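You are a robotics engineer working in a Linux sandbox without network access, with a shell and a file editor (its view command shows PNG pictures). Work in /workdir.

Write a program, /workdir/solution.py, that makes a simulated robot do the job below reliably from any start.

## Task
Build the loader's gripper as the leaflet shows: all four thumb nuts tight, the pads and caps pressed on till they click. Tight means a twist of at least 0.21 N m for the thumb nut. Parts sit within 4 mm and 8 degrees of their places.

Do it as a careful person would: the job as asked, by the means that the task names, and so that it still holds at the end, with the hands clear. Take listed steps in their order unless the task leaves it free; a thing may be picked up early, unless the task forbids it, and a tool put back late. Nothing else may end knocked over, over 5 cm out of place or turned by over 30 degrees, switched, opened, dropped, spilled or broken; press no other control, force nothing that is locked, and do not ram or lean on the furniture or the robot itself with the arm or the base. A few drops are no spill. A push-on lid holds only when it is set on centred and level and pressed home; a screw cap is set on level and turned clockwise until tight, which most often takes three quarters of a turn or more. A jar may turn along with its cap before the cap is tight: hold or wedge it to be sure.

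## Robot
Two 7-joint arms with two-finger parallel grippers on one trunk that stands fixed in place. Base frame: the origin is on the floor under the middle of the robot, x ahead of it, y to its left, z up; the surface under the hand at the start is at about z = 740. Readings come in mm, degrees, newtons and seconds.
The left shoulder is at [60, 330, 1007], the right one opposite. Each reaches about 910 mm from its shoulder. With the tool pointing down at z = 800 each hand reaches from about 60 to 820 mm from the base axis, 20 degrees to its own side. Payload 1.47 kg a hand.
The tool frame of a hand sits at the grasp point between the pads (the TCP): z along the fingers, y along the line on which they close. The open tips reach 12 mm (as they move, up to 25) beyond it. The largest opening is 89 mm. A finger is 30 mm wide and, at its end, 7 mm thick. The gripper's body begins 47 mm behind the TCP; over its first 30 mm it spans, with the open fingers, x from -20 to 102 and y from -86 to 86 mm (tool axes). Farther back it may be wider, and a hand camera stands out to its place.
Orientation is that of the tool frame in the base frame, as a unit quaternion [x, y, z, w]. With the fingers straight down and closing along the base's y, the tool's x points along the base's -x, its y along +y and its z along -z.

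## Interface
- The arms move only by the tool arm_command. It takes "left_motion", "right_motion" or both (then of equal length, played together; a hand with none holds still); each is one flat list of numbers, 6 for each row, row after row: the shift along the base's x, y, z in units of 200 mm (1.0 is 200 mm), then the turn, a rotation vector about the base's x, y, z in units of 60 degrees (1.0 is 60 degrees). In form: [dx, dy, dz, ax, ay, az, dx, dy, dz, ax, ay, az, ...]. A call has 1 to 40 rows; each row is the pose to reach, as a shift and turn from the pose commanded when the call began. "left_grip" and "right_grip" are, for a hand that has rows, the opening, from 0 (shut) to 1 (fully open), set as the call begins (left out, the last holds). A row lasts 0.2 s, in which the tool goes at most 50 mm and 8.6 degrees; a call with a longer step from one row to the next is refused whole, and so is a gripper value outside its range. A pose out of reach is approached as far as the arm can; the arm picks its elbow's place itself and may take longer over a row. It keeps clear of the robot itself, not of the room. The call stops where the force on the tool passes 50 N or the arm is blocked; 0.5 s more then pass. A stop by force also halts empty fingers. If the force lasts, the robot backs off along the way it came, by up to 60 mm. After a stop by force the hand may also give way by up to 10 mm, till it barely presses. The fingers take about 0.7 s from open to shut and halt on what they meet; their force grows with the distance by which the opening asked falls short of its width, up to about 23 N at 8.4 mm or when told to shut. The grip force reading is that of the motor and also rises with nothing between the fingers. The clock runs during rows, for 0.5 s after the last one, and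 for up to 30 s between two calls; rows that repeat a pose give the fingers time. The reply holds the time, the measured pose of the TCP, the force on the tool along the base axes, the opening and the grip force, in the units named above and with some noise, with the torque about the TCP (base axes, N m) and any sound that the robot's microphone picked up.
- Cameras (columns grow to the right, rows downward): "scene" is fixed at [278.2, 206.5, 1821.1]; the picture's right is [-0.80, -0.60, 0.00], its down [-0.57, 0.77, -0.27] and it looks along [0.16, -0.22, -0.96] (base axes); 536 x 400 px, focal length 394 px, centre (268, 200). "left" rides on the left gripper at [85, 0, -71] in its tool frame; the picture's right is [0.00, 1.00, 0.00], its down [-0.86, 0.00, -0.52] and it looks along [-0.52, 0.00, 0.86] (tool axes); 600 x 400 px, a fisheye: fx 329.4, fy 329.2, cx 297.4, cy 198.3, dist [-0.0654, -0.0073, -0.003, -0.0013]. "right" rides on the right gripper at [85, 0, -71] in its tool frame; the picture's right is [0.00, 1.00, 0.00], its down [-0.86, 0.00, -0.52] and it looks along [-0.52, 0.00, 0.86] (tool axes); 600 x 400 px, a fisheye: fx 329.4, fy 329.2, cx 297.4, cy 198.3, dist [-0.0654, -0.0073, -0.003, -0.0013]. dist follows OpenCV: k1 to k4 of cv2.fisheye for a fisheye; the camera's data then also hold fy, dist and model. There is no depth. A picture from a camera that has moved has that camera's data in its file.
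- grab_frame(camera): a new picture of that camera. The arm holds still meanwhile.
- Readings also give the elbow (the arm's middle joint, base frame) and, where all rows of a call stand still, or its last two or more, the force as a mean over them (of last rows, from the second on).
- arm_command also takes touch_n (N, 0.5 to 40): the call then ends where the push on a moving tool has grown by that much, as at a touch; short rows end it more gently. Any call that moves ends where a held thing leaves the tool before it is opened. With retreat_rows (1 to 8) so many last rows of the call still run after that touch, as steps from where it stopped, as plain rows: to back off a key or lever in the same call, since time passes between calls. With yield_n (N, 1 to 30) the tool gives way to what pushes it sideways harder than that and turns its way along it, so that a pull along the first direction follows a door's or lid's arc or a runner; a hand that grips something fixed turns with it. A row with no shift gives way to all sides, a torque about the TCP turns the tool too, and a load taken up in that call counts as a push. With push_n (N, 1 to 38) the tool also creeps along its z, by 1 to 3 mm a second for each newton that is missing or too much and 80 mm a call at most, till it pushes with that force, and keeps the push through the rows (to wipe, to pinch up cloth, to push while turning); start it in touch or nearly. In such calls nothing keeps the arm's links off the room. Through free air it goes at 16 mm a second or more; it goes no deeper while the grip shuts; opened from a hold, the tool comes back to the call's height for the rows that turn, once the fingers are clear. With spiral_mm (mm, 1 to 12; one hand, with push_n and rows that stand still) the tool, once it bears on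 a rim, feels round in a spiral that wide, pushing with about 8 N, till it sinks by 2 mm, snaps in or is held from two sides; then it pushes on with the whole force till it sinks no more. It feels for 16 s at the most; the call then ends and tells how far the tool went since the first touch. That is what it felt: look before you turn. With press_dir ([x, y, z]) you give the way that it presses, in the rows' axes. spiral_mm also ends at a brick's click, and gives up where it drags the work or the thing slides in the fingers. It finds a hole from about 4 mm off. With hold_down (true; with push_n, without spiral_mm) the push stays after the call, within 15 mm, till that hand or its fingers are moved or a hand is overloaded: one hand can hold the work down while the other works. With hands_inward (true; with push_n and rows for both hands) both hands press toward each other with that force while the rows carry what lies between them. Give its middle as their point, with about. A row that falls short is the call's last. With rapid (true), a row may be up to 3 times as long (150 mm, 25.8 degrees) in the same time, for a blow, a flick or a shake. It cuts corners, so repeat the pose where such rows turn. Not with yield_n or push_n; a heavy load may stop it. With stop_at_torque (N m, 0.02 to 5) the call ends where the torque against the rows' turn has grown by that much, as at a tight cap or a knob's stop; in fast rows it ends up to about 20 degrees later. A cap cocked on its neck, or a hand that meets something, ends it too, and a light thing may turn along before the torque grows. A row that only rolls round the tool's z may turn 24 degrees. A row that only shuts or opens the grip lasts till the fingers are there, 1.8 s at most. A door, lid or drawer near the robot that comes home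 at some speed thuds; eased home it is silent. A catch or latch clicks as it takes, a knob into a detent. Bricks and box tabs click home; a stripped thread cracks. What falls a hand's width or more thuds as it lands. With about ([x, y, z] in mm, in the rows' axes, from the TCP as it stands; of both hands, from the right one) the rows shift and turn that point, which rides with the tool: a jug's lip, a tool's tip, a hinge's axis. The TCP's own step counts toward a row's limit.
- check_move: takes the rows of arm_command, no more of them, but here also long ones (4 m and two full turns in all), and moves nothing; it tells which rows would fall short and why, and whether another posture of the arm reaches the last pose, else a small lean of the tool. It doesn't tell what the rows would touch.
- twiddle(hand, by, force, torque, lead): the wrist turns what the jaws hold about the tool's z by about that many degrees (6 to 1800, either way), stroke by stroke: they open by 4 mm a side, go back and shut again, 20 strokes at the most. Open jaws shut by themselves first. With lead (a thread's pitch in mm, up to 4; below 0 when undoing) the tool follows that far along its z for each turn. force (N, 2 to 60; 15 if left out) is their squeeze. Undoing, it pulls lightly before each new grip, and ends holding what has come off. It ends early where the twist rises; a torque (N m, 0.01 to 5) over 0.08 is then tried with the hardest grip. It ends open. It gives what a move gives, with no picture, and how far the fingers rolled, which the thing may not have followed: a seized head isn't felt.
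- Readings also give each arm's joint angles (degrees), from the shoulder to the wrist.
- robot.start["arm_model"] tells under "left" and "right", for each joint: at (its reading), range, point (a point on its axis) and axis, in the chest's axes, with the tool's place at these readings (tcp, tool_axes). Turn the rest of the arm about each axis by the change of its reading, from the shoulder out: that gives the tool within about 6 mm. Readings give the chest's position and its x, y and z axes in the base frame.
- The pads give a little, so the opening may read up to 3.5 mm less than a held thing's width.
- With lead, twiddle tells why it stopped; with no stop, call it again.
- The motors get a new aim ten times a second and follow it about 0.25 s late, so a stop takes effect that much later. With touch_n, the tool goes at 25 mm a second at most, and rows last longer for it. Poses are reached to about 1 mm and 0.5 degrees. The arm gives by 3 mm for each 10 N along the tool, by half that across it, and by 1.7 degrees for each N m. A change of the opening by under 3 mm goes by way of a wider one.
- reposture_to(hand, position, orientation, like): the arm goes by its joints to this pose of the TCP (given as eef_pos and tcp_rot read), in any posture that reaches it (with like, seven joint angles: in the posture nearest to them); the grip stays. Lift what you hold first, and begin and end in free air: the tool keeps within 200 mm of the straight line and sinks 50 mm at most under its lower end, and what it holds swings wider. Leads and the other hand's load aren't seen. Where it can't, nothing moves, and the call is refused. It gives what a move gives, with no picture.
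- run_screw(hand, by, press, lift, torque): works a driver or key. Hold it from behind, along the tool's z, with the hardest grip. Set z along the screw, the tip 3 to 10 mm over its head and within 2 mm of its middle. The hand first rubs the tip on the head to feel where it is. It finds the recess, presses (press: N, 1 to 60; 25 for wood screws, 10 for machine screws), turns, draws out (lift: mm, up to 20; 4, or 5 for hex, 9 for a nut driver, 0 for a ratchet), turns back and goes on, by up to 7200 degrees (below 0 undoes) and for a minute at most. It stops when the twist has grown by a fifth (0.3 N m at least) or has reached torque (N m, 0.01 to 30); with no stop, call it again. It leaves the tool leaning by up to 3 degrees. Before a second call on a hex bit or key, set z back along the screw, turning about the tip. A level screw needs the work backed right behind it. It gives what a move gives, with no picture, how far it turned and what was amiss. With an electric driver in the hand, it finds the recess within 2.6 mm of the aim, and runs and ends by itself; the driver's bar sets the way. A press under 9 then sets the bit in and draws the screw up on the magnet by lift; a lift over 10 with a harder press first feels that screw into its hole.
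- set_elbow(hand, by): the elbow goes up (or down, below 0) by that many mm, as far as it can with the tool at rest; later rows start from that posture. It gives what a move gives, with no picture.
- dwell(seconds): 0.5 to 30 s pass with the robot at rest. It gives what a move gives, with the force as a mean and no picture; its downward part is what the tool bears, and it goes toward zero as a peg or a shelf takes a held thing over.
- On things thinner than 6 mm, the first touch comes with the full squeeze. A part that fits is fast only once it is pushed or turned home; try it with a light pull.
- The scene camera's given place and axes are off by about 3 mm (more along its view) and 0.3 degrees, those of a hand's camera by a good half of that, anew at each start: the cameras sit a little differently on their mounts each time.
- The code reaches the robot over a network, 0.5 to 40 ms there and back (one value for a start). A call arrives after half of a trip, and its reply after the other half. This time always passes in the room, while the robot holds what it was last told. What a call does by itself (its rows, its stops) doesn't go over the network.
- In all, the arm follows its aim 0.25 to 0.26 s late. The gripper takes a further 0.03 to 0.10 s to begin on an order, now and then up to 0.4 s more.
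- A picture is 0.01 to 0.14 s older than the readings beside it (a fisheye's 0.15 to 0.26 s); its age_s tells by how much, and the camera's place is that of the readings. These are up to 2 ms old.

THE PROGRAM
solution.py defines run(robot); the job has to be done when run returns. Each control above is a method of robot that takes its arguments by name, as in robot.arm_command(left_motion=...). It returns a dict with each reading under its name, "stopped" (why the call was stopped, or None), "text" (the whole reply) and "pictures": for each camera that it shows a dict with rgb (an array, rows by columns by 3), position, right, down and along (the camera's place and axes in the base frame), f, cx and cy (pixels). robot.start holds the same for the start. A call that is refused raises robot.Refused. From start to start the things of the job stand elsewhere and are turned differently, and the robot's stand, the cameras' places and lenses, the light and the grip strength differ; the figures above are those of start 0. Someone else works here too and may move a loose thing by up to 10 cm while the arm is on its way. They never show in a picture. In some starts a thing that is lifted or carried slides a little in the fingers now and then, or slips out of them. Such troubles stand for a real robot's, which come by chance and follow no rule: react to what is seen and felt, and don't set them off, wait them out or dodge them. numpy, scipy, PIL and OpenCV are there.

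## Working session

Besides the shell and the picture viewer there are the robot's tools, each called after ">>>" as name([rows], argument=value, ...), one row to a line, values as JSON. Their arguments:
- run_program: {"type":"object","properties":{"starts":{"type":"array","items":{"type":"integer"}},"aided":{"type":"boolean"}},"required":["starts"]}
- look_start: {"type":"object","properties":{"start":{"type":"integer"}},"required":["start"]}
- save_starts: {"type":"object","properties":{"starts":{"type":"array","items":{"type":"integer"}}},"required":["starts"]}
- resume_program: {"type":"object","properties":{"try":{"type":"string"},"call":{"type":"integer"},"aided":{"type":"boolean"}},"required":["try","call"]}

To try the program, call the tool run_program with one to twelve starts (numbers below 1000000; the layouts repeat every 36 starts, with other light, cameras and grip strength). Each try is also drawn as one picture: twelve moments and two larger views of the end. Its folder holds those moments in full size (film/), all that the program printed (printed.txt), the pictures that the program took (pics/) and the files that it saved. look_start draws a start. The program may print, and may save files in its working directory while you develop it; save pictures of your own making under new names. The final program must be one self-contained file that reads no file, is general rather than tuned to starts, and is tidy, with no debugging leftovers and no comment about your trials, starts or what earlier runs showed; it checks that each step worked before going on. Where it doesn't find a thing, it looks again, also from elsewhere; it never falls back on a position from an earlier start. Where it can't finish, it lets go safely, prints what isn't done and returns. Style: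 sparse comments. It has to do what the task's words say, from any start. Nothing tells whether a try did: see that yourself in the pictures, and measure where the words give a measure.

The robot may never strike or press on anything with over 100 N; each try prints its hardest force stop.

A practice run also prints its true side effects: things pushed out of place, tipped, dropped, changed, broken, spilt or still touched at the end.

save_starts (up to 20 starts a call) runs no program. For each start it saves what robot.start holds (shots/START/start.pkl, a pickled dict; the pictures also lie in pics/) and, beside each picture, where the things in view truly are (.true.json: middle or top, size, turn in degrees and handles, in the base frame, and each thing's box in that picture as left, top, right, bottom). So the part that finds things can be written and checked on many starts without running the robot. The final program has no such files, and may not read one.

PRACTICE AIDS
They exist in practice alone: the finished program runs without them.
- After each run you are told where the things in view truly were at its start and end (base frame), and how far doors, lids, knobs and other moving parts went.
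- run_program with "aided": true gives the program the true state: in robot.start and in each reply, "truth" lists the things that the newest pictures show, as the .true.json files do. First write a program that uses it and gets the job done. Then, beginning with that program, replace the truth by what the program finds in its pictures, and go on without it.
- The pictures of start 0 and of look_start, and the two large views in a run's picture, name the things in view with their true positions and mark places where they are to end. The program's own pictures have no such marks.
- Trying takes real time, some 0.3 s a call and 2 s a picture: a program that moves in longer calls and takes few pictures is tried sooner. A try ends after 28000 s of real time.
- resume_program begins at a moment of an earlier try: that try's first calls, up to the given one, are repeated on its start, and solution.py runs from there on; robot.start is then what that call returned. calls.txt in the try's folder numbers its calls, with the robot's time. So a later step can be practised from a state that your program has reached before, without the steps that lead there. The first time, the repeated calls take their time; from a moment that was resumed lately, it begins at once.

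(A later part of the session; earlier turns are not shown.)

```bash
cd /workdir; cat src/h_hand.py src/i_mover.py
```

```text
# ---------------------------------------------------------------- arms

LIMB = 44.0


class Hand:
    def __init__(self, robot, readings, name):
        self.robot, self.readings, self.name = robot, readings, name
        self.side = 1 if name == "left" else -1
        model, chest = robot.start["arm_model"][name], np.array(robot.start["chest position"])
        self.at, self.limits = np.array(model["at"]), np.array(model["range"])
        self.points, self.axes = np.array(model["point"]) + chest, unit(np.array(model["axis"]))
        self.rest = pose(np.array(model["tcp"]) + chest, self.tool()[:3, :3])
        self.shoulder = self.points[0]
        self.span = np.linalg.norm(np.diff(self.points[[1, 3, 5]], axis=0), axis=1).sum()
        wrist = apply(inverse(self.rest), self.points[5])
        self.wrist_back, self.wrist_aside = -wrist[2], np.hypot(*wrist[:2])
        self.home, self.fix = aimed(300, 330 * self.side, 1060, 180), np.zeros(6)
        self.table = table_colour(View(robot.start["pictures"][name], self.fix))
        self.load = self.hold = self.width = None
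        self.snapped = False
        self.aim, self.parked = self.tool(), False

    def read(self, what):
        return self.readings[f"{self.name}_{what}"]

    def tool(self):
        return pose(self.read("eef_pos"), Rotation.from_quat(self.read("tcp_rot")).as_matrix())

    def opening(self):
        return float(self.read("gripper_width"))

    def angles(self):
        return np.array(self.read("joint angles"), float)

    def thing(self):
        return hand_solids(self.opening()) + [CAMERA_BODY], self.tool()

    def skin(self):
        points = hand_skin(round(self.opening()))
        return np.vstack([points, apply(self.hold, skin(self.load.solids))]) if self.load else points

    def forward(self, q):
        R, t, points, axes = np.eye(3), np.zeros(3), [], []
        for point, axis, angle in zip(self.points, self.axes, q - self.at):
            points.append(R @ point + t)
            axes.append(R @ axis)
            Q = turn(axis * angle)
            t, R = t + R @ (point - Q @ point), R @ Q
        return pose(t, R) @ self.rest, np.array(points), np.array(axes)

    def outward(self, p):
        return unit((p[:3] - self.shoulder) * [1, 1, 0])

    def slack(self, T):
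        """How much longer the arm is than this pose needs."""
        z = T[:3, 2]
        neck = T[:3, 3] - self.wrist_back * z
        out = self.outward(neck)
        return self.span - np.linalg.norm(neck - self.wrist_aside * unit(out - (out @ z) * z) - self.shoulder)

    def limbs(self, q):
        """Centres of balls of radius LIMB round elbow, forearm and wrist, which stand out to the arm's own side."""
        _, points, axes = self.forward(q)
        elbow, wrist = points[3] + 85 * self.side * axes[3], points[5] + 60 * self.side * axes[5]
        return np.array([elbow, (elbow + wrist) / 2, wrist, points[5]])

    def refine(self, T, q):
        """The posture near q, with the same third joint, that gives this pose; or None."""
        q, free = np.array(q, float), [0, 1, 3, 4, 5, 6]
        for _ in range(40):
            M, points, axes = self.forward(q)
            error = np.r_[T[:3, 3] - M[:3, 3], 300 * cv2.Rodrigues(T[:3, :3] @ M[:3, :3].T)[0].ravel()]
            if np.linalg.norm(error) < 0.1:
                return q
            J = np.hstack([np.cross(axes, M[:3, 3] - points), 300 * axes]).T[:, free]
            q[free] += np.clip(np.degrees(np.linalg.solve(J.T @ J + 25 * np.eye(6), J.T @ error)), -20, 20)
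        return None

    def joints(self, T, tuck=0.0, margin=3.0):
        """The posture that gives this pose with the elbow straight up, or tucked in by an angle; or None."""
        if self.slack(T) < -3:
            return None
        swing = -self.side * heading(T[:3, 3] - self.shoulder)
        q = self.refine(T, [swing - tuck, 15, tuck, 100, 0, 55, wrap(swing + self.side * heading(-T[:3, 0]) - 180)])
        if q is not None:
            q[6] = wrap(q[6])
            if ((q > self.limits[:, 0] + margin) & (q < self.limits[:, 1] - margin)).all():
                return q
        return None

    def between(self, a, b, step=3.0):
        return np.linspace(a, b, int(np.abs(b - a).max() / step) + 2)

    def leaned(self, T, slack=4.0, pivot=None):
        """T, with the tool leaning outward no more than the arm's reach demands."""
        pivot = T[:3, 3] if pivot is None else pivot
        axis = np.cross(self.outward(T[:3, 3]), UP)
        for angle in np.arange(0, 50, 0.5):
            M = moved(T, np.r_[0, 0, 0, axis * angle], pivot)
            if self.slack(M) >= slack:
                break
        return M

    def call(self, control, aim, /, **arguments):
        """`aim` is the pose that the call commands; moves scatter about it, so later ones start from it."""
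        try:
            reply = getattr(self.robot, control)(**arguments)
        except self.robot.Refused as refusal:
            raise Refusal(f"{control} was refused: {refusal}") from None
        self.readings.update(reply)
        if aim is None or reply["stopped"] or np.linalg.norm(aim[:3, 3] - self.read("eef_pos")) > 8:
            self.resync()
        else:
            self.aim = aim
        log_call(self, control, arguments, reply)  #DEV
        self.snapped |= "snap" in str(reply.get("heard"))
        if self.load and self.opening() < self.width - 5:
            part, self.load = self.load, None
            raise Dropped(f"the {part.kind} slipped out")
        return reply

    def resync(self):
        now = self.tool()
        self.aim = now if angle_between(self.aim, now) > 0.7 else pose(now[:3, 3], self.aim[:3, :3])

    def rows(self, rows, opening=None, **options):
        rows = np.array(rows, float)
        if opening is not None:
            options[f"{self.name}_grip"] = float(np.clip(opening / 89, 0, 1))
        options[f"{self.name}_motion"] = (rows / [200, 200, 200, 60, 60, 60]).ravel().tolist()
        aim = None if "push_n" in options else moved(self.aim, rows[-1], self.aim[:3, 3])
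        return self.call("arm_command", aim, **options)

    def by(self, shift, spin=(0, 0, 0), step=30.0, **options):
        """A straight move from the commanded pose; it ends early at a stop."""
        whole = np.r_[shift, spin].astype(float)
        n = int(np.ceil(max(np.linalg.norm(shift) / step, np.linalg.norm(spin) / 8, 1)))
        for done in range(0, n, 40):
            reply = self.rows(np.outer(np.arange(1, min(n - done, 40) + 1) / n, whole), **options)
            if reply["stopped"]:
                break
        return reply

    def line(self, T, **options):
        return self.by(*np.split(offset(self.aim, T), 2), **options)

    def grip(self, opening):
        return self.rows(np.zeros((1, 6)), opening)

    def swing(self, q):
        T = self.forward(q)[0]
        try:
            self.unhindered(self.call("reposture_to", T, hand=self.name, position=T[:3, 3].tolist(),
                                      orientation=Rotation.from_matrix(T[:3, :3]).as_quat().tolist(), like=q.tolist()))
        except Refusal:
            note('REFUSED', self.angles(), q)  #DEV
            self.glide([self.aim] + [self.forward(step)[0] for step in self.between(self.angles(), q)[1:]])

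    def glide(self, way):
        """Follow a chain of close poses at an easy pace."""
        steps = [max(np.linalg.norm(B[:3, 3] - A[:3, 3]) / 28, angle_between(A, B) / 7) for A, B in zip(way, way[1:])]
        along = np.r_[0, np.cumsum(np.add(steps, 1e-6))]
        marks = np.interp(np.linspace(0, along[-1], int(along[-1]) + 2)[1:], along, np.arange(len(way)))
        way = [moved(way[i], offset(way[i], way[i + 1]) * (mark - i), way[i][:3, 3])
               for mark, i in zip(marks, np.minimum(marks.astype(int), len(way) - 2))]
        for done in range(0, len(way), 22):
            self.unhindered(self.rows([offset(self.aim, T) for T in way[done:done + 22]]))

    def unhindered(self, reply):
        if reply["stopped"]:
            raise Trouble(f"the {self.name} arm was stopped on its way")

    def view_of(self, picture):
        view = View(picture, self.fix)
        view.name, view.table, view.tool = self.name, self.table, view.given @ inverse(CAMERA)
        view.covers = [(hand_solids(self.opening()), view.tool)]
        return view

    def look(self):
        time.sleep(0.5)
        reply = self.robot.grab_frame(camera=self.name)
        view = self.view_of(reply["pictures"][self.name])
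        log_view(view, reply)  #DEV
        return view


@lru_cache(None)
def hand_skin(opening):
    return skin(hand_solids(opening) + [CAMERA_BODY])


# ---------------------------------------------------------------- moving about

def upward(T):
    """The steepest way up on which the jaws slide off what is between them."""
    return unit(UP - T[2, 1] * T[:3, 1])


class Mover:
    def __init__(self, robot):
        self.robot, self.readings = robot, dict(robot.start)
        self.hands = [Hand(robot, self.readings, name) for name in ("left", "right")]
        self.bench = None

    def other(self, hand):
        return self.hands[hand is self.hands[0]]

    def elbow_room(self, hand, q):
        balls = hand.limbs(q)
        return min(gap(balls, self.bench.upright() + self.bench.built(), 80), balls[:, 2].min() - TABLE - 45) - LIMB

    def posture(self, hand, T, margin=3.0):
        """Joint angles for a pose, with the elbow tucked in as far as the walls demand; or None."""
        for tuck in (0, 25, -25, 50, -50):
            q = hand.joints(T, tuck, margin)
            if q is None and not tuck:
                break
            if q is not None and self.elbow_room(hand, q) > 0:
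                return q
        return None

    def lowest(self, hand, T, relief, least):
        """The height from which hand and load clear everything, at this place and in this attitude."""
        X = hand.skin()
        for most in (150, np.inf):
            T = raised(T, min(most, relief.lift(apply(hand.leaned(T), X), least)))
        return T[2, 3]

    def route(self, hand, goal):
        """Postures to swing through: the lowest way on which hand and arm stay clear."""
        relief, X, now = Relief(self.bench.obstacles(hand.load)), hand.skin(), hand.angles()
        other, room = [self.other(hand).thing()], min(0, self.elbow_room(hand, now) - 1)
        heights = [max(T[2, 3], self.lowest(hand, T, relief, 48) + 3) for T in (hand.aim, goal)]

        def free(q):
            P = apply(hand.forward(q)[0], X)
            return relief.lift(P, 48) < 4 and self.elbow_room(hand, q) > room and gap(P, other, 10) >= 10

        for detour in (None, "in front", "elbow in"):
            for floor in np.arange(min(heights), max(1130, min(heights) + 1), 20):
                first, last = (hand.leaned(raised(T, max(z, floor) - T[2, 3])) for T, z in zip((hand.aim, goal), heights))
                a, b = hand.refine(first, now), self.posture(hand, last, 1)
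                if b is None:
                    break
                qs = [now if a is None else a, b]
                if detour == "in front":
                    via = hand.joints(aimed(420, 200 * hand.side, floor, 180))
                    qs[1:1] = [np.r_[via[:6], q[6]] for q in qs]
                if detour == "elbow in":
                    qs[1:1] = [hand.refine(T, q + np.array([-1, 0, 1, 0, 0, 0, 0]) * (40 - q[2])) for T, q in zip((first, last), qs)]
                if all(q is not None for q in qs) and all(free(q) for a, b in zip(qs, qs[1:]) for q in hand.between(a, b)[1:]):
                    return first, qs
        raise NoWay(f"the {hand.name} arm has no free way")

    def swing_over(self, hand, goal):
        first, qs = self.route(hand, goal)
        if first[2, 3] > hand.aim[2, 3] + 3:
            hand.unhindered(hand.line(first))
        for a, b in zip(qs, qs[1:]):
            for q in np.linspace(a, b, int(abs(b[0] - a[0]) / 65) + 2)[1:]:
                hand.swing(q)

    def carry(self, hand, goal):
        """Take the load over the goal, gently and no higher than need be; False if the arm has to swing for it."""
        a, b = hand.angles(), self.posture(hand, hand.leaned(goal), 1)
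        if b is None or b[2] or abs(a[2]) > 12:
            return False
        relief = Relief(self.bench.obstacles(hand.load), 12 + hand.load.doubt)
        # The wrist turns first: rows that turn it far would draw the elbow outward.
        turned = np.r_[a[:6], b[6]] if abs(b[6] - a[6]) > 30 else a
        qs = hand.between(turned, b, 0.7)
        way = [hand.forward(q)[0] for q in qs]
        z = np.array([self.lowest(hand, T, relief, 22 + hand.load.doubt) for T in way])
        z[0] = max(hand.aim[2, 3], *(self.lowest(hand, hand.forward(q)[0], relief, 22) for q in hand.between(a, turned)))
        z[-1] = max(z[-1], goal[2, 3])
        along = np.r_[0, np.cumsum([apart(A[:3, 3], B[:3, 3]) + angle_between(A, B) for A, B in zip(way, way[1:])])]
        z = (z - np.maximum(np.abs(along - along[:, None]) - 15, 0)).max(1)
        way = [hand.leaned(raised(T, height - T[2, 3]), 3) for T, height in zip(way, z)]
        q = hand.refine(way[0], turned)
        if z.max() > 1000 or q is None or min(self.elbow_room(hand, q) for q in qs[::4]) < 0:
            return False
        hand.unhindered(hand.line(hand.leaned(raised(hand.aim, z[0] - hand.aim[2, 3]), 3), step=20))
        if turned is not a:
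            hand.swing(q)
        hand.glide([hand.aim] + way[1:])
        return True

    def travel(self, hand, goal):
        if not self.other(hand).parked:
            self.park(self.other(hand))
        hand.parked = False
        if not (hand.load and self.carry(hand, goal)):
            self.swing_over(hand, goal)
        goal = hand.leaned(goal, 3)
        if hand.aim[2, 3] > goal[2, 3] + 1:
            hand.unhindered(hand.line(goal, step=20))

    def park(self, hand):
        self.swing_over(hand, hand.home)
        hand.parked = True

    def spread(self, hand, opening):
        """Set the empty fingers' opening, after rising to where there is room for that."""
        if abs(hand.opening() - opening) > 2:
            X = apply(hand.aim, np.vstack([hand_skin(round(opening)), hand.skin()]))
            lift = Relief(self.bench.things()).lift(X, 48)
            if lift > 0:
                hand.line(hand.leaned(raised(hand.aim, lift + 3)))
            hand.grip(opening)

    def viewpoint(self, hand, p, yaw, pitch=0.0, back=0.0):
        """A pose over p, clear of everything, that this hand can take at about this yaw; or None."""
        relief = Relief(self.bench.obstacles(), 24)
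        for more in (0, 20, -20, 45, -45):
            T = aimed(*p, yaw + more, pitch)
            T = shifted(T, back * unit(T[:3, 0] * [1, 1, 0]))
            for inward in (0, 50, 100):
                M = shifted(T, inward * unit(np.r_[self.bench.base[:2, 3] - [150, 0] - p[:2], 0]))
                lift = max(0.0, self.lowest(hand, M, relief, 60) - M[2, 3])
                if lift < 90 and self.posture(hand, hand.leaned(raised(M, lift)), 8) is not None:
                    return raised(M, lift)
        return None
```

```bash
cd /workdir; cat src/j_grips.py src/k_lookout.py
```

```text
# ---------------------------------------------------------------- choosing grips and places

Grip = namedtuple("Grip", "cost hand tool opening hold width")
ATTITUDES = np.array([(DOWN @ turn([0, pitch, 0]) @ turn([roll, 0, 0]))[2]
                      for pitch in range(-30, 61, 5) for roll in range(-45, 46, 15)])


def gripping(x, y, yaw, pitch, tips, width):
    """The tool pose that pinches at (x, y) with the fingers' lowest corner at height `tips`."""
    aside = np.clip(0.4 * pitch, -9, 9)
    z = tips + (15 - abs(aside)) * abs(np.sin(np.radians(pitch)))
    return aimed(x, y, z, yaw, pitch) @ pose([aside, 0, -tip_reach(width)])


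@lru_cache(None)
def hand_corners(width):
    return corners_of(hand_solids(width) + hand_solids(width + 12) + [CAMERA_BODY])


def resting(part, hold, width):
    """The attitude in which a part held so is best set down: its cost, and up in the tool's frame and the fall that remains."""
    axis = hold[:3, 2] * (-1 if part.kit.reversible and hold[2, 2] > 0 else 1)
    ups = np.vstack([ATTITUDES, axis]) if axis[2] < -0.45 else ATTITUDES
    low = (apply(hold, corners_of(part.solids)) @ ups.T).min(0)
    fall = np.maximum(low - (hand_corners(round(width)) @ ups.T).min(0) + 1, 0)
    cosine = ups @ axis
    tilt = np.degrees(np.arccos(np.clip(np.abs(cosine) if part.kit.reversible else cosine, -1, 1)))
    centre, risk = middle(part.solids[:1]), tilt / part.kit.steady
    excess = np.maximum(ups @ apply(hold, centre) - low + fall - np.hypot(part.kit.width / 2, centre[2]), 0)
    cost = np.where(risk <= 1, (4 + 2 * excess * risk) * risk, 14 + np.abs(tilt - 90) / 8) + fall * np.maximum(1, fall / 5)
    best = cost.argmin()
    return cost[best], ups[best], low[best] - fall[best]


def pinches(part):
    """Where the jaws can lie on a part: the point between them and their axis, in its frame, and the width."""
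    body, up = part.solids[0], part.T[2, :3]
    height, z = body.z1 - body.z0, (body.z0 + body.z1) / 2
    if body.round_as:
        yaws = np.arange(0, 180, 15) if abs(up[2]) > 0.7 else heading(up) + np.array([90])
        ways = [((0, 0, z), turn([0, 0, yaw])[0] * [1, -1, 1], 2 * body.round_as[2]) for yaw in yaws]
        return ways + [((0, 0, z), UP, height)] * (len(part.solids) == 1)
    ways = [((x, y, z), axis, width) for x, y, yaw in part.kit.grips[::2]
            for axis, width in ((turn([0, 0, yaw])[:, 1], part.kit.width), (UP, height))]
    return ways + [((0, 0, z), np.array([1.0, 0, 0]), np.ptp(body.outline[:, 0]))] * (part.kind == "toggle link")


def awkward_grips(part):
    """Tilted grips on a part in any pose, as (cost of the grip itself, tool, hold, width), cheapest first."""
    body, found = part.solids[0], []
    grid = np.mgrid[-24:25, 0:1, -30:31].reshape(3, -1).T.astype(float)
    for point, axis, width in pinches(part):
        point, axis = apply(part.T, point), part.T[:3, :3] @ axis
        slope, level = np.degrees(np.arcsin(np.clip(axis[2], -1, 1))), unit(axis * [1, 1, 0])
        for roll in {0, -5, 5, -12, 12, round(np.clip(slope, -22, 22)), round(np.clip(slope, -40, 40))} - {-2, -1, 1, 2}:
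            if abs(slope - roll) > 50 or abs(slope) > 80:
                continue
            y = level * np.cos(np.radians(roll)) + UP * np.sin(np.radians(roll))
            z = unit(UP - y[2] * y)
            frame = pose(point, np.c_[np.cross(y, z), y, z])
            settled = inverse(frame) @ moved(part.T, np.r_[0, 0, 0, turning(axis, y)], point)
            side = np.array([0, width / 2 - (0.3 if body.round_as else 2.5), 0])
            patch = grid[np.maximum(*(body.distance(apply(inverse(settled), grid + s * side)) for s in SIDES)) < 0]
            if not len(patch):
                continue
            top = patch[np.abs(patch[:, 0]) <= np.abs(patch[:, 0]).min() + 4, 2].max()
            bottom = max(apply(settled, body.corners)[:, 2].min() + 1.8, top - 18)
            for slide, yaw, pitch, tips in product((0, -6, 6), (0, 180), (-30, -15, 0, 8, 15, 22, 30, 37, 45, 60),
                                                   np.linspace(min(bottom, top - 4), top - 4, 4)):
                back = inverse(gripping(slide, 0, yaw, pitch, tips, width))
                held = apply(back, patch)
                bite = np.minimum(tip_reach(width) - held[:, 2], 15 - np.abs(held[:, 0])).max()
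                if bite > 3:
                    cost = resting(part, back @ settled, width)[0] + 20 / min(bite, 10) + abs(slide) / 8
                    cost += abs(slope - roll) / 4 + abs(roll) / 10 + abs(pitch) / 12
                    found.append((cost, frame @ inverse(back), back @ settled, width))
    return sorted(found, key=lambda grip: grip[0])


class Planner(Mover):
    def __init__(self, robot):
        super().__init__(robot)
        self.failed = []

    def cost(self, hand, T, opening, things, lean=0.0):
        """How awkward it is to bring the open fingers down to this pose; inf if they can't get there."""
        if hand.slack(T) < 3 - 4.5 * lean or hand.side * T[1, 3] < -240 or apart(T[:3, 3], self.other(hand).home[:3, 3]) < 200:
            return np.inf
        M, X = hand.leaned(T, 3), hand_skin(round(opening))
        P = apply(M, X)
        if P[:, 2].min() < TABLE + 0.5 or gap(P, things, 2) < 0.4 or gap(P[X[:, 2] < -20], self.bench.upright(), 16) < 16:
            return np.inf
        room = min(gap(P + upward(M) * h, things, 8) for h in (7, 20, 35))
        q = self.posture(hand, M, 8) if room > 1.2 else None
        if q is None or self.posture(hand, hand.leaned(raised(T, 60)), 8) is None:
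            return np.inf
        failures = sum(np.linalg.norm(F[:3, 3] - T[:3, 3]) < 10 and angle_between(F, T) < 25 for F in self.failed)
        strain = max(0, abs(q[6]) - 120) / 60 + max(0, 30 - hand.slack(M)) / 15 + abs(q[2]) / 10
        return 24 / room - 3 + 4 * angle_between(M, T) + strain + 12 * failures

    def opened(self, hand, T, width, things):
        """The cost of coming down to this pose with the best opening for a thing that wide, and that opening."""
        openings = [min(width + 2 * spare, 88) for spare in (8, 5, 3)]
        return min((self.cost(hand, T, opening, things) + 16 / max(opening - width, 1), opening) for opening in openings)

    def grips(self, hand, part):
        """The ways in which this hand can take an upright part from straight above."""
        kit, things, found = part.kit, self.bench.things(part), []
        for x, y, yaw in kit.grips if tilt_of(part.T) < 1 else ():
            G = gripping(x, y, yaw, 0, kit.tips, kit.width)
            cost, opening = self.opened(hand, part.T @ G, kit.width, things)
            if cost < np.inf:
                cost += apart((x, y), kit.grips[0]) / 12 - hand.side * part.T[1, 3] / 300
                found.append(Grip(cost, hand, part.T @ G, opening, inverse(G), kit.width))
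        return found

    def rescue(self, part):
        """The best grip of any kind that takes the part from where it lies to the table, or None."""
        things, outline = self.bench.things(), apply(part.T, skin(part.solids, 2))
        best = Grip(np.inf, *[None] * 5)
        for cost, T, hold, width in awkward_grips(part):
            if cost + 1 > min(best.cost, 45):
                break
            P = apply(inverse(T), outline)
            between = P[(np.abs(P[:, 0]) < 17) & (P[:, 2] < tip_reach(width) + 2), 1]
            span = max(width, 2 * np.abs(between).max(initial=0))
            for hand in self.hands:
                more, opening = self.opened(hand, T, span, things)
                if cost + more < best.cost:
                    best = Grip(cost + more, hand, T, opening, hold, width)
        return best if best.hand else None

    def seating(self, hand, part, hold, seat):
        """The best of the part's equal poses in a seat, for a hand that holds it so: cost and pose."""
        things, opening = self.bench.things(part), part.kit.width + 8
        poses = [seat @ flat(0, 0, 0, yaw) for yaw in range(0, 360, part.kit.period or 15)]
        return min(((self.cost(hand, S @ inverse(hold), opening, things, 3), S) for S in poses), key=lambda c: c[0])

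    def finishers(self, part, seat):
        """The hands and holds with which the part can well be put into its seat, and their costs."""
        kit, ways = part.kit, []
        for hand in self.hands:
            holds = [inverse(gripping(x, y, yaw, 0, kit.tips, kit.width)) for x, y, yaw in kit.grips]
            costs = [self.seating(hand, part, hold, seat)[0] for hold in (holds if kit.period else holds[:1])]
            stretched = part.kind == "thumb nut" and hand.slack(seat @ inverse(holds[0])) < 6
            ways += [(cost + 40 * stretched, hand, hold) for cost, hold in zip(np.resize(costs, len(holds)), holds) if cost < np.inf]
        least = min((cost for cost, _, _ in ways), default=0)
        return [(cost - least, hand, hold) for cost, hand, hold in ways if cost < least + 30]

    def clearing(self, hand, finishers):
        """Where and how this hand can set its load down, so that a finisher can take it from there."""
        part, bench = hand.load, self.bench
        things, (_, up, low) = bench.things(part), resting(part, hand.hold, hand.width)
        attitude = pose([0, 0, -low], turn(turning(DOWN @ up, UP)) @ DOWN) @ hand.hold
        attitude = shifted(attitude, -apply(attitude, middle(part.solids)) * [1, 1, 0])
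        outline, upright = apply(attitude, skin(part.solids, 10)), tilt_of(attitude) < 2
        size, spots = np.hypot(*outline[:, :2].T).max(), []
        for X, Y in product(range(-440, 441, 40), range(-220, 141, 30)):
            p = apply(bench.base, [X, Y, 4])
            room = gap(np.array([p, p + 26 * UP]), things, size + (60 if upright else 120)) - size
            reach = min(hand.slack(aimed(*p, 0)), max([h.slack(aimed(*p, 0)) for _, h, _ in finishers], default=99))
            if room > 15 - 0.7 * size and reach > 0 and bench.on_table(p, 40 if upright else 85):
                spots.append((apart(p, hand.aim[:3, 3]) / 150 + abs(X) / 300 - room / 10 - min(reach, 60) / 30, X, Y))
        best = np.inf, None
        for rank, (_, X, Y) in enumerate(sorted(spots)[:60]):
            for yaw in range(0, 360, 30):
                place = bench.base @ flat(X, Y, 0, yaw)
                P, S = apply(place, outline), place @ attitude
                if gap(P, things, 20) < 20 or not bench.on_table(P, 20).all():
                    continue
                T = S @ inverse(hand.hold)
                cost = self.cost(hand, T, hand.width + 12, things) + rank / 10 + angle_between(T, hand.aim) / 90
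                if cost < best[0] and upright and finishers:
                    cost += 20 * all(self.cost(h, S @ inverse(hold), part.kit.width + 16, things) > 4 for _, h, hold in finishers)
                if cost < best[0]:
                    best = cost, S
            if best[0] < 3 + rank / 5:
                break
        if best[1] is None:
            raise Trouble(f"there is no free place for the {part.kind}")
        return best[1]

    def ease(self, part, T):
        """How well a part at this pose lies for gripping."""
        P, yaw = apply(T, skin(part.solids)), heading(T[:, 0]) + part.kit.grips[0][2]
        room = gap(P + 3 * UP, self.bench.things(part), 40) + min(gap(P, self.bench.upright(), 110), 110)
        reach = max(hand.slack(aimed(*P.mean(0), yaw, pitch)) for hand in self.hands for pitch in (-35, 0, 35))
        return room + 2 * min(reach, 25)

    def strokes(self, part):
        """Pushes that would slide and swing the part over free table: gain, point of contact, direction, length, end pose."""
        things, X, ease = self.bench.things(part), skin(part.solids, 3), self.ease(part, part.T)
        P, centre = apply(part.T, X), middle(part.solids[:1])
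        gyration = np.mean(np.sum((X - centre) ** 2, axis=1)) / 2
        for way, share in product(range(0, 360, 20), (0, -0.45, 0.45, -0.75, 0.75) if part.kit.period else (0,)):
            d, T = turn([0, 0, way])[:, 0], part.T
            aside = np.cross(P - apply(T, centre), d)[:, 2]
            line = P[np.abs(aside - share * np.abs(aside).max()) < 4]
            if not len(line):
                continue
            contact = line[(line @ d).argmin()]
            for far in range(8, 121, 8):
                at = contact + d * (far - 8)
                lever = at - apply(T, centre)
                T = moved(T, np.r_[8 * d, 0, 0, np.degrees(8 * np.cross(lever, d)[2] / (gyration + lever @ lever)) * bool(share)], at)
                Q = apply(T, X[::3])
                if gap(Q + 2 * UP, things, 3) < 0.5 or not self.bench.on_table(Q, 20).all() or angle_between(T, part.T) > 60:
                    break
                if far % 24 == 0:
                    yield self.ease(part, T) - ease - far / 8, contact, d, far, T

    def shove(self, part):
        """A stroke of the shut fingers that takes the part to a better place: hand, first pose, shift, the part's end pose."""
        things, heights = self.bench.things(part), apply(part.T, corners_of(part.solids))[:, 2]
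        for gain, contact, d, far, end in sorted(self.strokes(part), key=lambda stroke: -stroke[0])[:80]:
            for pitch, yaw, tips, back in product((0, 15, 30, 45), (90, 270, 0, 180),
                                                  np.arange(heights.min() + 2.5, heights.max() - 3, 5)[:3], (14, 21, 28)):
                T, shift = gripping(*(contact - d * back)[:2], heading(d) + yaw, pitch, tips, 0), d * (far + 5)
                for hand in self.hands:
                    if self.cost(hand, T, 0, things + [part.thing()]) < 12 and all(
                            self.cost(hand, shifted(T, shift * s), 0, things) < 12 for s in np.linspace(1, 0, far // 12, False)):
                        note('shove', gain, heading(d), far, pitch, yaw, tips, back, heading(end[:, 0]) - heading(part.T[:, 0]))  #DEV
                        return hand, T, shift, end
        self.bench.distrust(part)
        raise Trouble(f"the {part.kind} can't be reached where it lies")


# ---------------------------------------------------------------- looking about

LOOKOUTS = [(s * X, Y, yaw) for X, Y, yaw in ((330, 0, 90), (150, -150, 150), (350, 120, 30), (380, -120, 0), (120, 60, 200))
            for s in SIDES]


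class Lookout(Planner):
    def overview(self):
        """Find the fixture from afar; gives the pictures of both hands and of the scene."""
        pictures = self.robot.start["pictures"]
        for _ in range(4):
            scene = View(pictures["scene"], np.zeros(6))
            scene.table = table_colour(scene)
            views = [hand.view_of(pictures[hand.name]) for hand in self.hands] + [scene]
            with suppress(Missing):
                self.bench = Bench(views)
                return views
            for hand in self.hands:
                hand.by([-20, 50 * hand.side, 10])
            time.sleep(0.5)
            pictures = {name: self.robot.grab_frame(camera=name)["pictures"][name] for name in pictures}
        raise Missing("the fixture isn't in sight")

    def survey(self):
        *views, scene = self.overview()
        bench = self.bench
        note('base', bench.base[:3, 3], heading(bench.base[:, 0]))  #DEV
        for _ in range(3):
            del views[2:]
            for hand in sorted(self.hands, key=lambda h: h.side * h.aim[1, 3]):
                bench.pictures = self.round_fixture(hand)
                views += bench.pictures
            bench.base, fixes, support = calibrate(views, bench.base)
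            if support > 0.48:
                break
        else:
            raise Trouble("the fixture can't be made out from close by")
        note('base', bench.base[:3, 3], heading(bench.base[:, 0]))  #DEV
        for hand in self.hands:
            hand.fix = fixes[hand.name]
        bench.find_leaflet(views + [scene])
        for i, view in enumerate(views):
            bench.study(view, bench.base[:3, 3], 600 if i < 2 else 320, 2.0)
        for kind in bench.missing():
            with suppress(Trouble):
                self.hunt(kind)

    def busy(self):
        return min(self.hands, key=lambda hand: hand.parked)

    def hand_for(self, p):
        return max(self.hands, key=lambda hand: min(hand.slack(aimed(*p, 0)), 60) + hand.side * p[1] / 5 - 15 * hand.parked)

    def pictures_from(self, hand, poses):
        self.spread(hand, 89)
        poses = sorted((T for T in poses if T is not None), key=lambda T: self.posture(hand, hand.leaned(T))[6])
        views = []
        for T in poses[::-1] if hand.angles()[6] > 0 else poses:
            with suppress(NoWay):
                self.travel(hand, T)
                views.append(hand.look())
        return views

    def round_fixture(self, hand):
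        self.spread(hand, 89)
        p = apply(self.bench.base, [-5, 0, 165])
        return self.pictures_from(hand, [self.viewpoint(hand, p, yaw, 10, 55) for yaw in (45, 135, 225, 315)])

    def tour(self, hand):
        """Four pictures of the fixture, by which the levers and the parts around it are brought up to date."""
        views = self.round_fixture(hand)
        for lever in self.bench.levers():
            if not self.bench.refit_lever(views, lever, 4):
                self.bench.refit_lever(views, lever, 50)
        for view in views:
            self.bench.study(view, self.bench.base[:3, 3], 320, 2.0)
        return views

    def around(self, p, height, yaws, pitch=0.0):
        hand = self.hand_for(p)
        self.spread(hand, 89)
        p = np.r_[p[:2], height]
        views = self.pictures_from(hand, [self.viewpoint(hand, p, yaw(hand), pitch) for yaw in yaws])
        for view in views:
            self.bench.study(view, p, 2 * (height - TABLE), 1.5 if height < 920 else 2.0)
        return views

    def hunt(self, kind):
        """Look for a missing part, first where it was last seen, then farther and farther from there."""
        bench = self.bench
        near = bench.base[:3, 3] if bench.last_seen is None else bench.last_seen
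        places = [(apart(near, p), p, 980, [lambda hand, yaw=yaw: -hand.side * yaw], 12)
                  for X, Y, yaw in LOOKOUTS for p in [apply(bench.base, [X, Y, 0])]]
        places.append((0, near, 910, [lambda hand, yaw=yaw: yaw + heading(hand.outward(near)) for yaw in (110, 250)], 0))
        places.append((gap(np.r_[near[:2], TABLE][None], bench.built(), 500) - 60,))
        views, tried, toured = [], [], False
        for _, *place in sorted(places, key=lambda place: place[0]):
            if kind not in bench.missing():
                return
            note('hunt', kind, place[:1])  #DEV
            views += self.around(*place) if place else self.tour(next(h for h in self.hands if h.name == bench.pictures[0].name))
            toured |= not place
            clues = [Clue(view, bench, kind) for view in views] if kind in bench.missing() else []
            for spot in suspects(clues, kind)[:3]:
                fresh = all(apart(spot, p) > 25 for p in tried)
                if kind in bench.missing() and fresh and (toured or gap(spot[None], bench.built(), 100) >= 100):
                    tried.append(spot)
                    self.locate(kind, spot, clues)

    def locate(self, kind, spot, clues):
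        """Take close pictures of a suspect place, and list the part if it lies there."""
        bench, solids = self.bench, SHAPES[kind]
        note('suspect', spot)  #DEV
        height = spot[2] + 85 + 0.25 * np.ptp(corners_of(solids), axis=0).max()
        views = self.around(spot, height, [lambda hand, yaw=yaw: yaw + heading(hand.outward(spot)) for yaw in (60, 180, 300)])
        T = pose_of(clues + [Clue(view, bench, kind) for view in views], bench, kind, spot) if kind in bench.missing() else None
        if T is None:
            return
        if tilt_of(T) < 4:
            T = moved(T, np.r_[0, 0, 0, turning(T[:3, 2], UP)], apply(T, middle(solids)))
            T = raised(T, (TABLE - T[2, 3]) * (abs(TABLE - T[2, 3]) < 2.5))
        bench.loose.append(Part(kind, T, 150))
        for view in views: show(view, [(solids, T)], 'stray')  #DEV
```

```bash
cd /workdir; cat src/l_job.py
```

```text
# ---------------------------------------------------------------- handling one part

PITCH, TWIST = 1.25, 0.3
# tops: heights of the pins that it goes over; proud: how far above its seat it stops before it is screwed or pressed on
Step = namedtuple("Step", "kind seat tops proud", defaults=[0.0])


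class Handler(Lookout):
    def choose(self, parts, seat):
        """One of these parts, a grip, and None if that takes it to its seat, else the holds that would."""
        finishers, options = self.finishers(parts[0], seat), []
        for part, hand in product(parts, self.hands):
            for grip in self.grips(hand, part):
                cost = min((c for c, h, hold in finishers if h is hand and np.allclose(hold, grip.hold, atol=0.1)), default=np.inf)
                options.append((grip.cost + min(cost, 30) + 0.5 * hand.parked, part, grip, None if cost < 30 else finishers))
        if min((option[0] for option in options), default=np.inf) > 40:
            options += [(grip.cost + 30, part, grip, finishers) for part in parts for grip in [self.rescue(part)] if grip]
        return min(options, key=lambda option: option[0], default=(0, parts[0], None, None))[1:]

    def close_on(self, hand, T, opening, width, slack):
        """Bring the fingers down beside a thing and shut them."""
        hand.unhindered(hand.line(hand.leaned(shifted(T, 42 * upward(T)), 1)))
        if hand.line(hand.leaned(T, 1), step=5, touch_n=4)["stopped"]:
            hand.by(45 * upward(T))
            raise Trouble("the fingers met something on their way down")
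        hand.grip(0)
        if not max(width - 4 - slack, 3) < hand.opening() < width + 0.5 + slack:
            hand.grip(opening)
            hand.by(45 * upward(T))
            raise Trouble("the fingers missed")

    def pick(self, part, grip):
        hand, bench = grip.hand, self.bench
        G = inverse(part.T) @ grip.tool
        plain = np.allclose(G @ grip.hold, np.eye(4), atol=0.1) and tilt_of(part.T) < 1
        self.failed.append(grip.tool)
        self.spread(hand, grip.opening)
        self.travel(hand, shifted(grip.tool, 58 * upward(grip.tool)))
        before = part.T  #DEV
        view = hand.look()
        shown = bench.study(view, part.centre(), 190, 1.2)
        show(view, [part.thing()] + bench.things(part), 'pre')  #DEV
        note('pre', part.kind, part.T[:3, 3], part.T[:3, 3] - before[:3, 3], heading(part.T[:, 0]))  #DEV
        if part not in shown and (part.seen_from > 200 or bench.in_sight(view, part) > 0.7):
            bench.distrust(part)
            raise Trouble(f"the {part.kind} isn't where it was")
        if bench.turned_over(view, part):
            part.T = flipped(part.solids, part.T)
            raise Trouble(f"the {part.kind} stands on its head")
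        T = part.T @ G
        if self.cost(hand, T, grip.opening, bench.things(part), 1.0) == np.inf:
            raise Trouble(f"the {part.kind} needs another grip")
        self.close_on(hand, T, grip.opening, grip.width, 1 if plain else 10)
        hand.load, hand.hold, hand.width, part.doubt = part, grip.hold, hand.opening(), 0 if plain else 12
        self.failed.pop()
        bench.lose(part)
        if plain:
            view = hand.look()
            part.T, support, _ = fit([view], part.solids, part.T, part.play(1.5, 2), bench.things())
            hand.hold = inverse(view.tool) @ part.T
            show(view, [part.thing()], 'grip')  #DEV
            note('hold', hand.hold[:3, 3], grip.hold[:3, 3], turn_vector(hand.hold[:3, :3] @ G[:3, :3]), support)  #DEV

    def foot(self, hand):
        return (hand.tool() @ hand.hold)[2, 3]

    def holding_at(self, hand, S):
        """The tool pose that has the load at S, or leaning about its foot if the arm's reach demands it."""
        return hand.leaned(S @ inverse(hand.hold), 2, S[:3, 3])

    def sink(self, hand, S, marks, by, touch):
        """Lower the load toward S, and `by` beyond, till it bears; slowly near the marked heights."""
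        z, way = (hand.aim @ hand.hold)[2, 3], []
        while z > S[2, 3] - by + 0.01:
            z -= min(z - S[2, 3] + by, np.clip(min(abs(z - mark) for mark in marks) - 2.5, 1, 3))
            way.append(self.holding_at(hand, raised(S, z - S[2, 3])))
        for done in range(0, len(way), 40):
            if hand.rows([offset(hand.aim, T) for T in way[done:done + 40]], touch_n=touch)["stopped"]:
                return

    def check_slide(self, hand):
        """See whether the load has slid down between the fingers, and allow for it."""
        part, view = hand.load, hand.look()
        T = view.tool @ hand.hold
        hit = max((fit([view], part.solids, raised(T, -h), (0.15, 0.15, 1.5, 0, 0, 0), self.bench.built()) for h in (0, 2.5, 5, 7.5)), key=merit)
        note('slide', hit.T[:3, 3] - T[:3, 3], hit.support)  #DEV
        show(view, [(part.solids, hit.T)] + self.bench.built(), 'hand')  #DEV
        if hit.support > 0.45 and T[2, 3] - hit.T[2, 3] > 0.8:
            hand.hold = inverse(view.tool) @ raised(T, hit.T[2, 3] - T[2, 3])

    def over_pin(self, hand, step, S):
        """Hold a pad over its pin, and give its seat by a close picture: the lever swings away from a search by feel."""
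        hand.line(self.holding_at(hand, raised(S, 16)), step=4)
        view = hand.look()
        view.covers.append((hand.load.solids, view.tool @ hand.hold))
        self.bench.refit_lever([view], min(self.bench.levers(), key=lambda p: apart(apply(p.T, [PAD_X, 0, 0]), S[:3, 3])), 2)
        note('over_pin', step.seat()[:3, 3] - S[:3, 3])  #DEV
        return pose(step.seat()[:3, 3], S[:3, :3])

    def insert(self, hand, step, S):
        """Slide the held part down its pins."""
        tops, z = [TABLE + top for top in step.tops], S[2, 3] + step.proud
        hand.snapped, last = False, np.inf
        for aside in np.vstack([np.zeros((2, 2)), circle(0, 0, 1, 5)]):
            if step.kind == "jaw pad" and self.foot(hand) > z + 1.2:
                S = shifted(self.over_pin(hand, step, S), np.r_[aside, 0])
            self.sink(hand, S, tops + [z], 6 - step.proud, 8)
            note('SEAT', step.kind, self.foot(hand) - S[2, 3])  #DEV
            if self.foot(hand) > z + 1.2 and last == np.inf:
                self.check_slide(hand)
            now = self.foot(hand)
            if now < z + 1.2:
                hand.load.T = S
                return
            if now > last - 1 and step.kind != "jaw pad":
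                hand.rows(np.zeros((3, 6)), push_n=12, spiral_mm=3)
                S = shifted(S, ((hand.tool() @ hand.hold)[:3, 3] - S[:3, 3]) * [1, 1, 0] * (self.foot(hand) < now - 1))
            last = now
        raise Trouble(f"the {step.kind} doesn't go onto its pins")

    def let_go(self, hand, spare=4):
        part, hand.load = hand.load, None
        if hand.opening() < hand.width + spare:
            hand.grip(hand.width + 2 * spare)
        hand.line(hand.leaned(shifted(hand.aim, 40 * upward(hand.aim))), step=15)
        return part

    def set_down(self, hand, finishers=()):
        part, S = hand.load, self.clearing(hand, finishers)
        note('clearing', S[:3, 3], tilt_of(S), 'tool', 180 - tilt_of(S @ inverse(hand.hold)))  #DEV
        self.travel(hand, raised(S, 15 + part.doubt) @ inverse(hand.hold))
        self.sink(hand, S, [S[2, 3]], 5 + part.doubt, 2.5)
        note('SET', self.foot(hand) - S[2, 3])  #DEV
        self.let_go(hand, 6)
        part.T, part.seen_from = flat(*S[:2, 3], TABLE, heading(S[:, 0])), np.inf
        self.bench.last_seen = apply(S, middle(part.solids))
        if not part.doubt:
            self.bench.loose.append(part)

    def push_clear(self, part):
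        """Slide a part that can't be gripped to a better place."""
        hand, T, shift, end = self.shove(part)
        self.spread(hand, 0)
        self.travel(hand, raised(T, 50))
        before = part.T
        self.bench.study(hand.look(), part.centre(), 190, 1.2)
        if part not in self.bench.loose or not same_place(part.kind, before, part.T, 3):
            return
        self.failed.append(T)
        if not hand.line(T, step=5, touch_n=4)["stopped"]:
            hand.by(shift, step=5, touch_n=10)
            hand.by(-4 * unit(shift))
            part.T = end
        self.bench.lose(part)
        hand.line(hand.leaned(raised(hand.aim, 50)))

    def tighten(self, hand, step):
        part, hand.load = hand.load, None
        for _ in range(6):
            reply = hand.call("twiddle", None, hand=hand.name, by=1000, lead=PITCH, torque=TWIST)
            if reply["stopped"]:
                break
        hand.load = part
        if "twist" not in (reply["stopped"] or ""):
            self.bench.lose(self.let_go(hand))
            raise Trouble("the thumb nut didn't come tight")

    def press(self, hand, step):
        S = hand.load.T
        for force in (12, 18, 25, 32):
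            if not hand.snapped:
                hand.by(-UP * (self.foot(hand) - S[2, 3] + 0.3 * force - 1), step=0.7, touch_n=force)
                note('PRESS', self.foot(hand) - S[2, 3], hand.snapped)  #DEV
        hand.line(self.holding_at(hand, S), step=1)
        if not hand.snapped:
            if not hand.by(7 * UP, step=1, touch_n=4)["stopped"]:
                raise Trouble(f"the {step.kind} didn't click")
            hand.line(self.holding_at(hand, S), step=1)


# ---------------------------------------------------------------- the job

LEVER_YAW = 4.95


class Job(Handler):
    def steps(self):
        def at(x, y, z, yaw=0.0):
            return lambda: self.bench.base @ flat(x, y, z, yaw)

        def on(kind, side, x, y, z):
            post = apply(self.bench.base, [0, side * POST_Y, 0])
            return lambda: min((p.T for p in self.bench.fitted if p.kind == kind), key=lambda T: apart(T[:3, 3], post)) @ flat(x, y, z)

        def link(side):
            a, b = on("air cylinder", side, 67, side * 13, 22)()[:3, 3], on("finger lever", side, -32, 0, 12)()[:3, 3]
            note('pins', apart(a, b))  #DEV
            return flat(*(a + b) / 2, heading(b - a))

        return [
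            Step("slide rail", at(DOWEL_X, 0, PLATE, 90), [DOWEL_TOP]),
            Step("air cylinder", at(STUD_X, 0, PLATE), [STUD_TOP]),
            *(Step("thumb nut", at(STUD_X, s * STUD_Y, 44), [STUD_TOP], 7.8) for s in SIDES),
            *(Step("flanged bush", at(0, s * POST_Y, PLATE), [POST_TOP]) for s in SIDES),
            *(Step("finger lever", at(0, s * POST_Y, 42, -s * LEVER_YAW), [POST_TOP, 54]) for s in SIDES),
            *(Step("toggle link", lambda s=s: link(s), [71.4, 69.5]) for s in SIDES),
            *(Step("spacer sleeve", at(0, s * POST_Y, 54), [POST_TOP]) for s in SIDES),
            Step("cover plate", at(-14, 0, 72), [POST_TOP]),
            *(Step("thumb nut", at(0, s * POST_Y, 82), [POST_TOP], 8.8) for s in SIDES),
            *(Step("port cap", on("air cylinder", s, s * 22, 0, 32), [73.2], 5) for s in SIDES),
            *(Step("jaw pad", on("finger lever", s, PAD_X, 0, 12), [65.5], 5) for s in SIDES),
        ]

    def lever_seat(self, lever):
        side = np.sign((inverse(self.bench.base) @ lever.T)[1, 3])
        return self.bench.base @ flat(0, side * POST_Y, 42, -side * LEVER_YAW)

    def askew(self, lever):
        """How far the lever's tip is from its place."""
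        return apart(*(apply(T, [PAD_X, 0, 0]) for T in (lever.T, self.lever_seat(lever))))

    def nudge(self, lever):
        """Take a fitted lever by its long arm and swing it back to its place."""
        seat, options = self.lever_seat(lever), []
        things = [p.thing() for p in self.bench.loose] + [t for t in self.bench.built(lever) if t[0] is not SHAPES["jaw pad"]]
        for hand, x, yaw in product(self.hands, (110, 95, 60, 40), (0, 180)):
            G = gripping(x, 0, yaw, 0, 3, 22)
            cost, opening = self.opened(hand, lever.T @ G, 23, things)
            options.append((cost + self.cost(hand, seat @ G, 30, things) + 2 * hand.parked - x / 20, hand, lever.T @ G, opening))
        cost, hand, T, opening = min(options, key=lambda option: option[0])
        if cost == np.inf:
            raise NoWay("the finger lever can't be reached")
        self.spread(hand, opening)
        self.travel(hand, raised(T, 50))
        self.failed.append(T)
        self.close_on(hand, T, opening, 22, 3)
        self.failed.pop()
        way = offset(lever.T, seat)
        shares = np.linspace(0, 1, min(int(abs(way[5])) + 3, 40))[1:]
        hand.rows([offset(hand.aim, moved(T, way * share, lever.T[:3, 3])) for share in shares], touch_n=8)
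        hand.grip(30)
        hand.by(45 * UP, step=15)
        lever.T = seat

    def straighten(self, limit):
        for lever in 3 * self.bench.levers():
            if self.askew(lever) > limit:
                note('straighten', self.askew(lever))  #DEV
                with suppress(Trouble):
                    self.nudge(lever)
                self.bench.pictures = self.tour(self.busy())

    def attempt(self, step, trusting):
        """One go at a step; False if the part isn't seen in its seat after it."""
        bench, seat = self.bench, step.seat()
        parts = [p for p in bench.loose if p.kind == step.kind]
        if not parts:
            raise Missing(f"no {step.kind} is to be found")
        on_pin = [p for p in parts if any(same_place(p.kind, p.T, raised(seat, h), 2) for h in np.linspace(0, step.proud, 4))]
        if on_pin and not step.proud:
            part, hand, trusting = on_pin[0], self.busy(), True
            bench.lose(part)
        else:
            for part in on_pin:
                part.T = raised(seat, part.T[2, 3] - seat[2, 3])
            in_the_way = [p for p in parts if p.clearance(bench.built()) < 3]
            part, grip, finishers = self.choose(on_pin or in_the_way or parts, seat)
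            if grip is None:
                self.push_clear(part)
                return False
            hand = grip.hand
            note('choose', part.kind, part.T[:3, 3], hand.name, finishers is None, grip.cost, grip.opening, 'tilt', 180 - tilt_of(grip.tool))  #DEV
            self.pick(part, grip)
            if finishers is not None:
                self.set_down(hand, finishers)
                return False
            if not on_pin:
                seat = self.seating(hand, part, hand.hold, seat)[1]
                self.travel(hand, self.holding_at(hand, raised(seat, TABLE + step.tops[0] + 14 - seat[2, 3])))
            self.insert(hand, step, seat)
            if step.proud:
                (self.tighten if step.kind == "thumb nut" else self.press)(hand, step)
            self.let_go(hand)
        bench.fitted.append(part)
        views = self.tour(hand)
        show(views[1], [part.thing()] + bench.built(part), 'done')  #DEV
        if not bench.seated(views, part) and not trusting:
            bench.lose(part)
            raise Unseen(f"the {part.kind} isn't seen in its seat")
        bench.pictures = views
        return True

    def mount(self, step):
        self.failed, trouble, trusting = [], None, False
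        for _ in range(14):
            try:
                for hand in self.hands:
                    if hand.load:
                        self.set_down(hand)
                self.hunt(step.kind)
                if step.kind in ("toggle link", "jaw pad"):
                    if trouble:
                        self.tour(self.busy())
                    self.straighten(4)
                if self.attempt(step, trusting):
                    return
            except Trouble as error:
                if isinstance(error, Missing) and isinstance(trouble, Missing):
                    raise
                trouble, trusting = error, trusting or isinstance(error, Unseen)
                note('TROUBLE', trouble)  #DEV
                if isinstance(error, Dropped):
                    hand = self.busy()
                    self.bench.last_seen = hand.aim[:3, 3]
                    hand.line(hand.leaned(raised(hand.aim, 50)))
        raise Trouble(f"the {step.kind} can't be fitted: {trouble}")

    def withdraw(self):
        for hand in sorted(self.hands, key=lambda h: h.parked):
            try:
                if hand.load:
                    self.set_down(hand)
                if not hand.parked:
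                    self.park(hand)
            except Trouble as trouble:
                print(f"The {hand.name} hand stays where it is: {trouble}.")

    def in_place(self, step, part):
        """Whether the last pictures show a part where it belongs; covered ones were checked as they went on."""
        if part.kind == "finger lever":
            return self.bench.seated(self.bench.pictures, part) and self.askew(part) < 3.5
        part.T = pose(step.seat()[:3, 3], part.T[:3, :3])
        return not step.proud or self.bench.seated(self.bench.pictures, part)

    def build(self):
        steps = self.steps()
        try:
            for step in steps:
                if steps.index(step) < len(self.bench.fitted): continue  #DEV
                checkpoint(self, step.kind)  #DEV
                self.mount(step)
            checkpoint(self, 'end')  #DEV
            self.straighten(2)
        except Trouble as trouble:
            print(f"Stopped: {trouble}.")
        finally:
            self.withdraw()
        left = [step.kind for step in steps[len(self.bench.fitted):]]
        if left:
            print("Not fitted:", ", ".join(left))
        elif amiss := [part.kind for step, part in zip(steps, self.bench.fitted) if not self.in_place(step, part)]:
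            print("Fitted, but not seen in place at the end:", ", ".join(amiss))
        else:
            print("The gripper is built.")


def run(robot):
    job = Job(robot)
    try:
        job.survey()
    except Trouble as trouble:
        print(f"Nothing is fitted: {trouble}.")
        if job.bench:
            job.withdraw()
    else:
        job.build()
```

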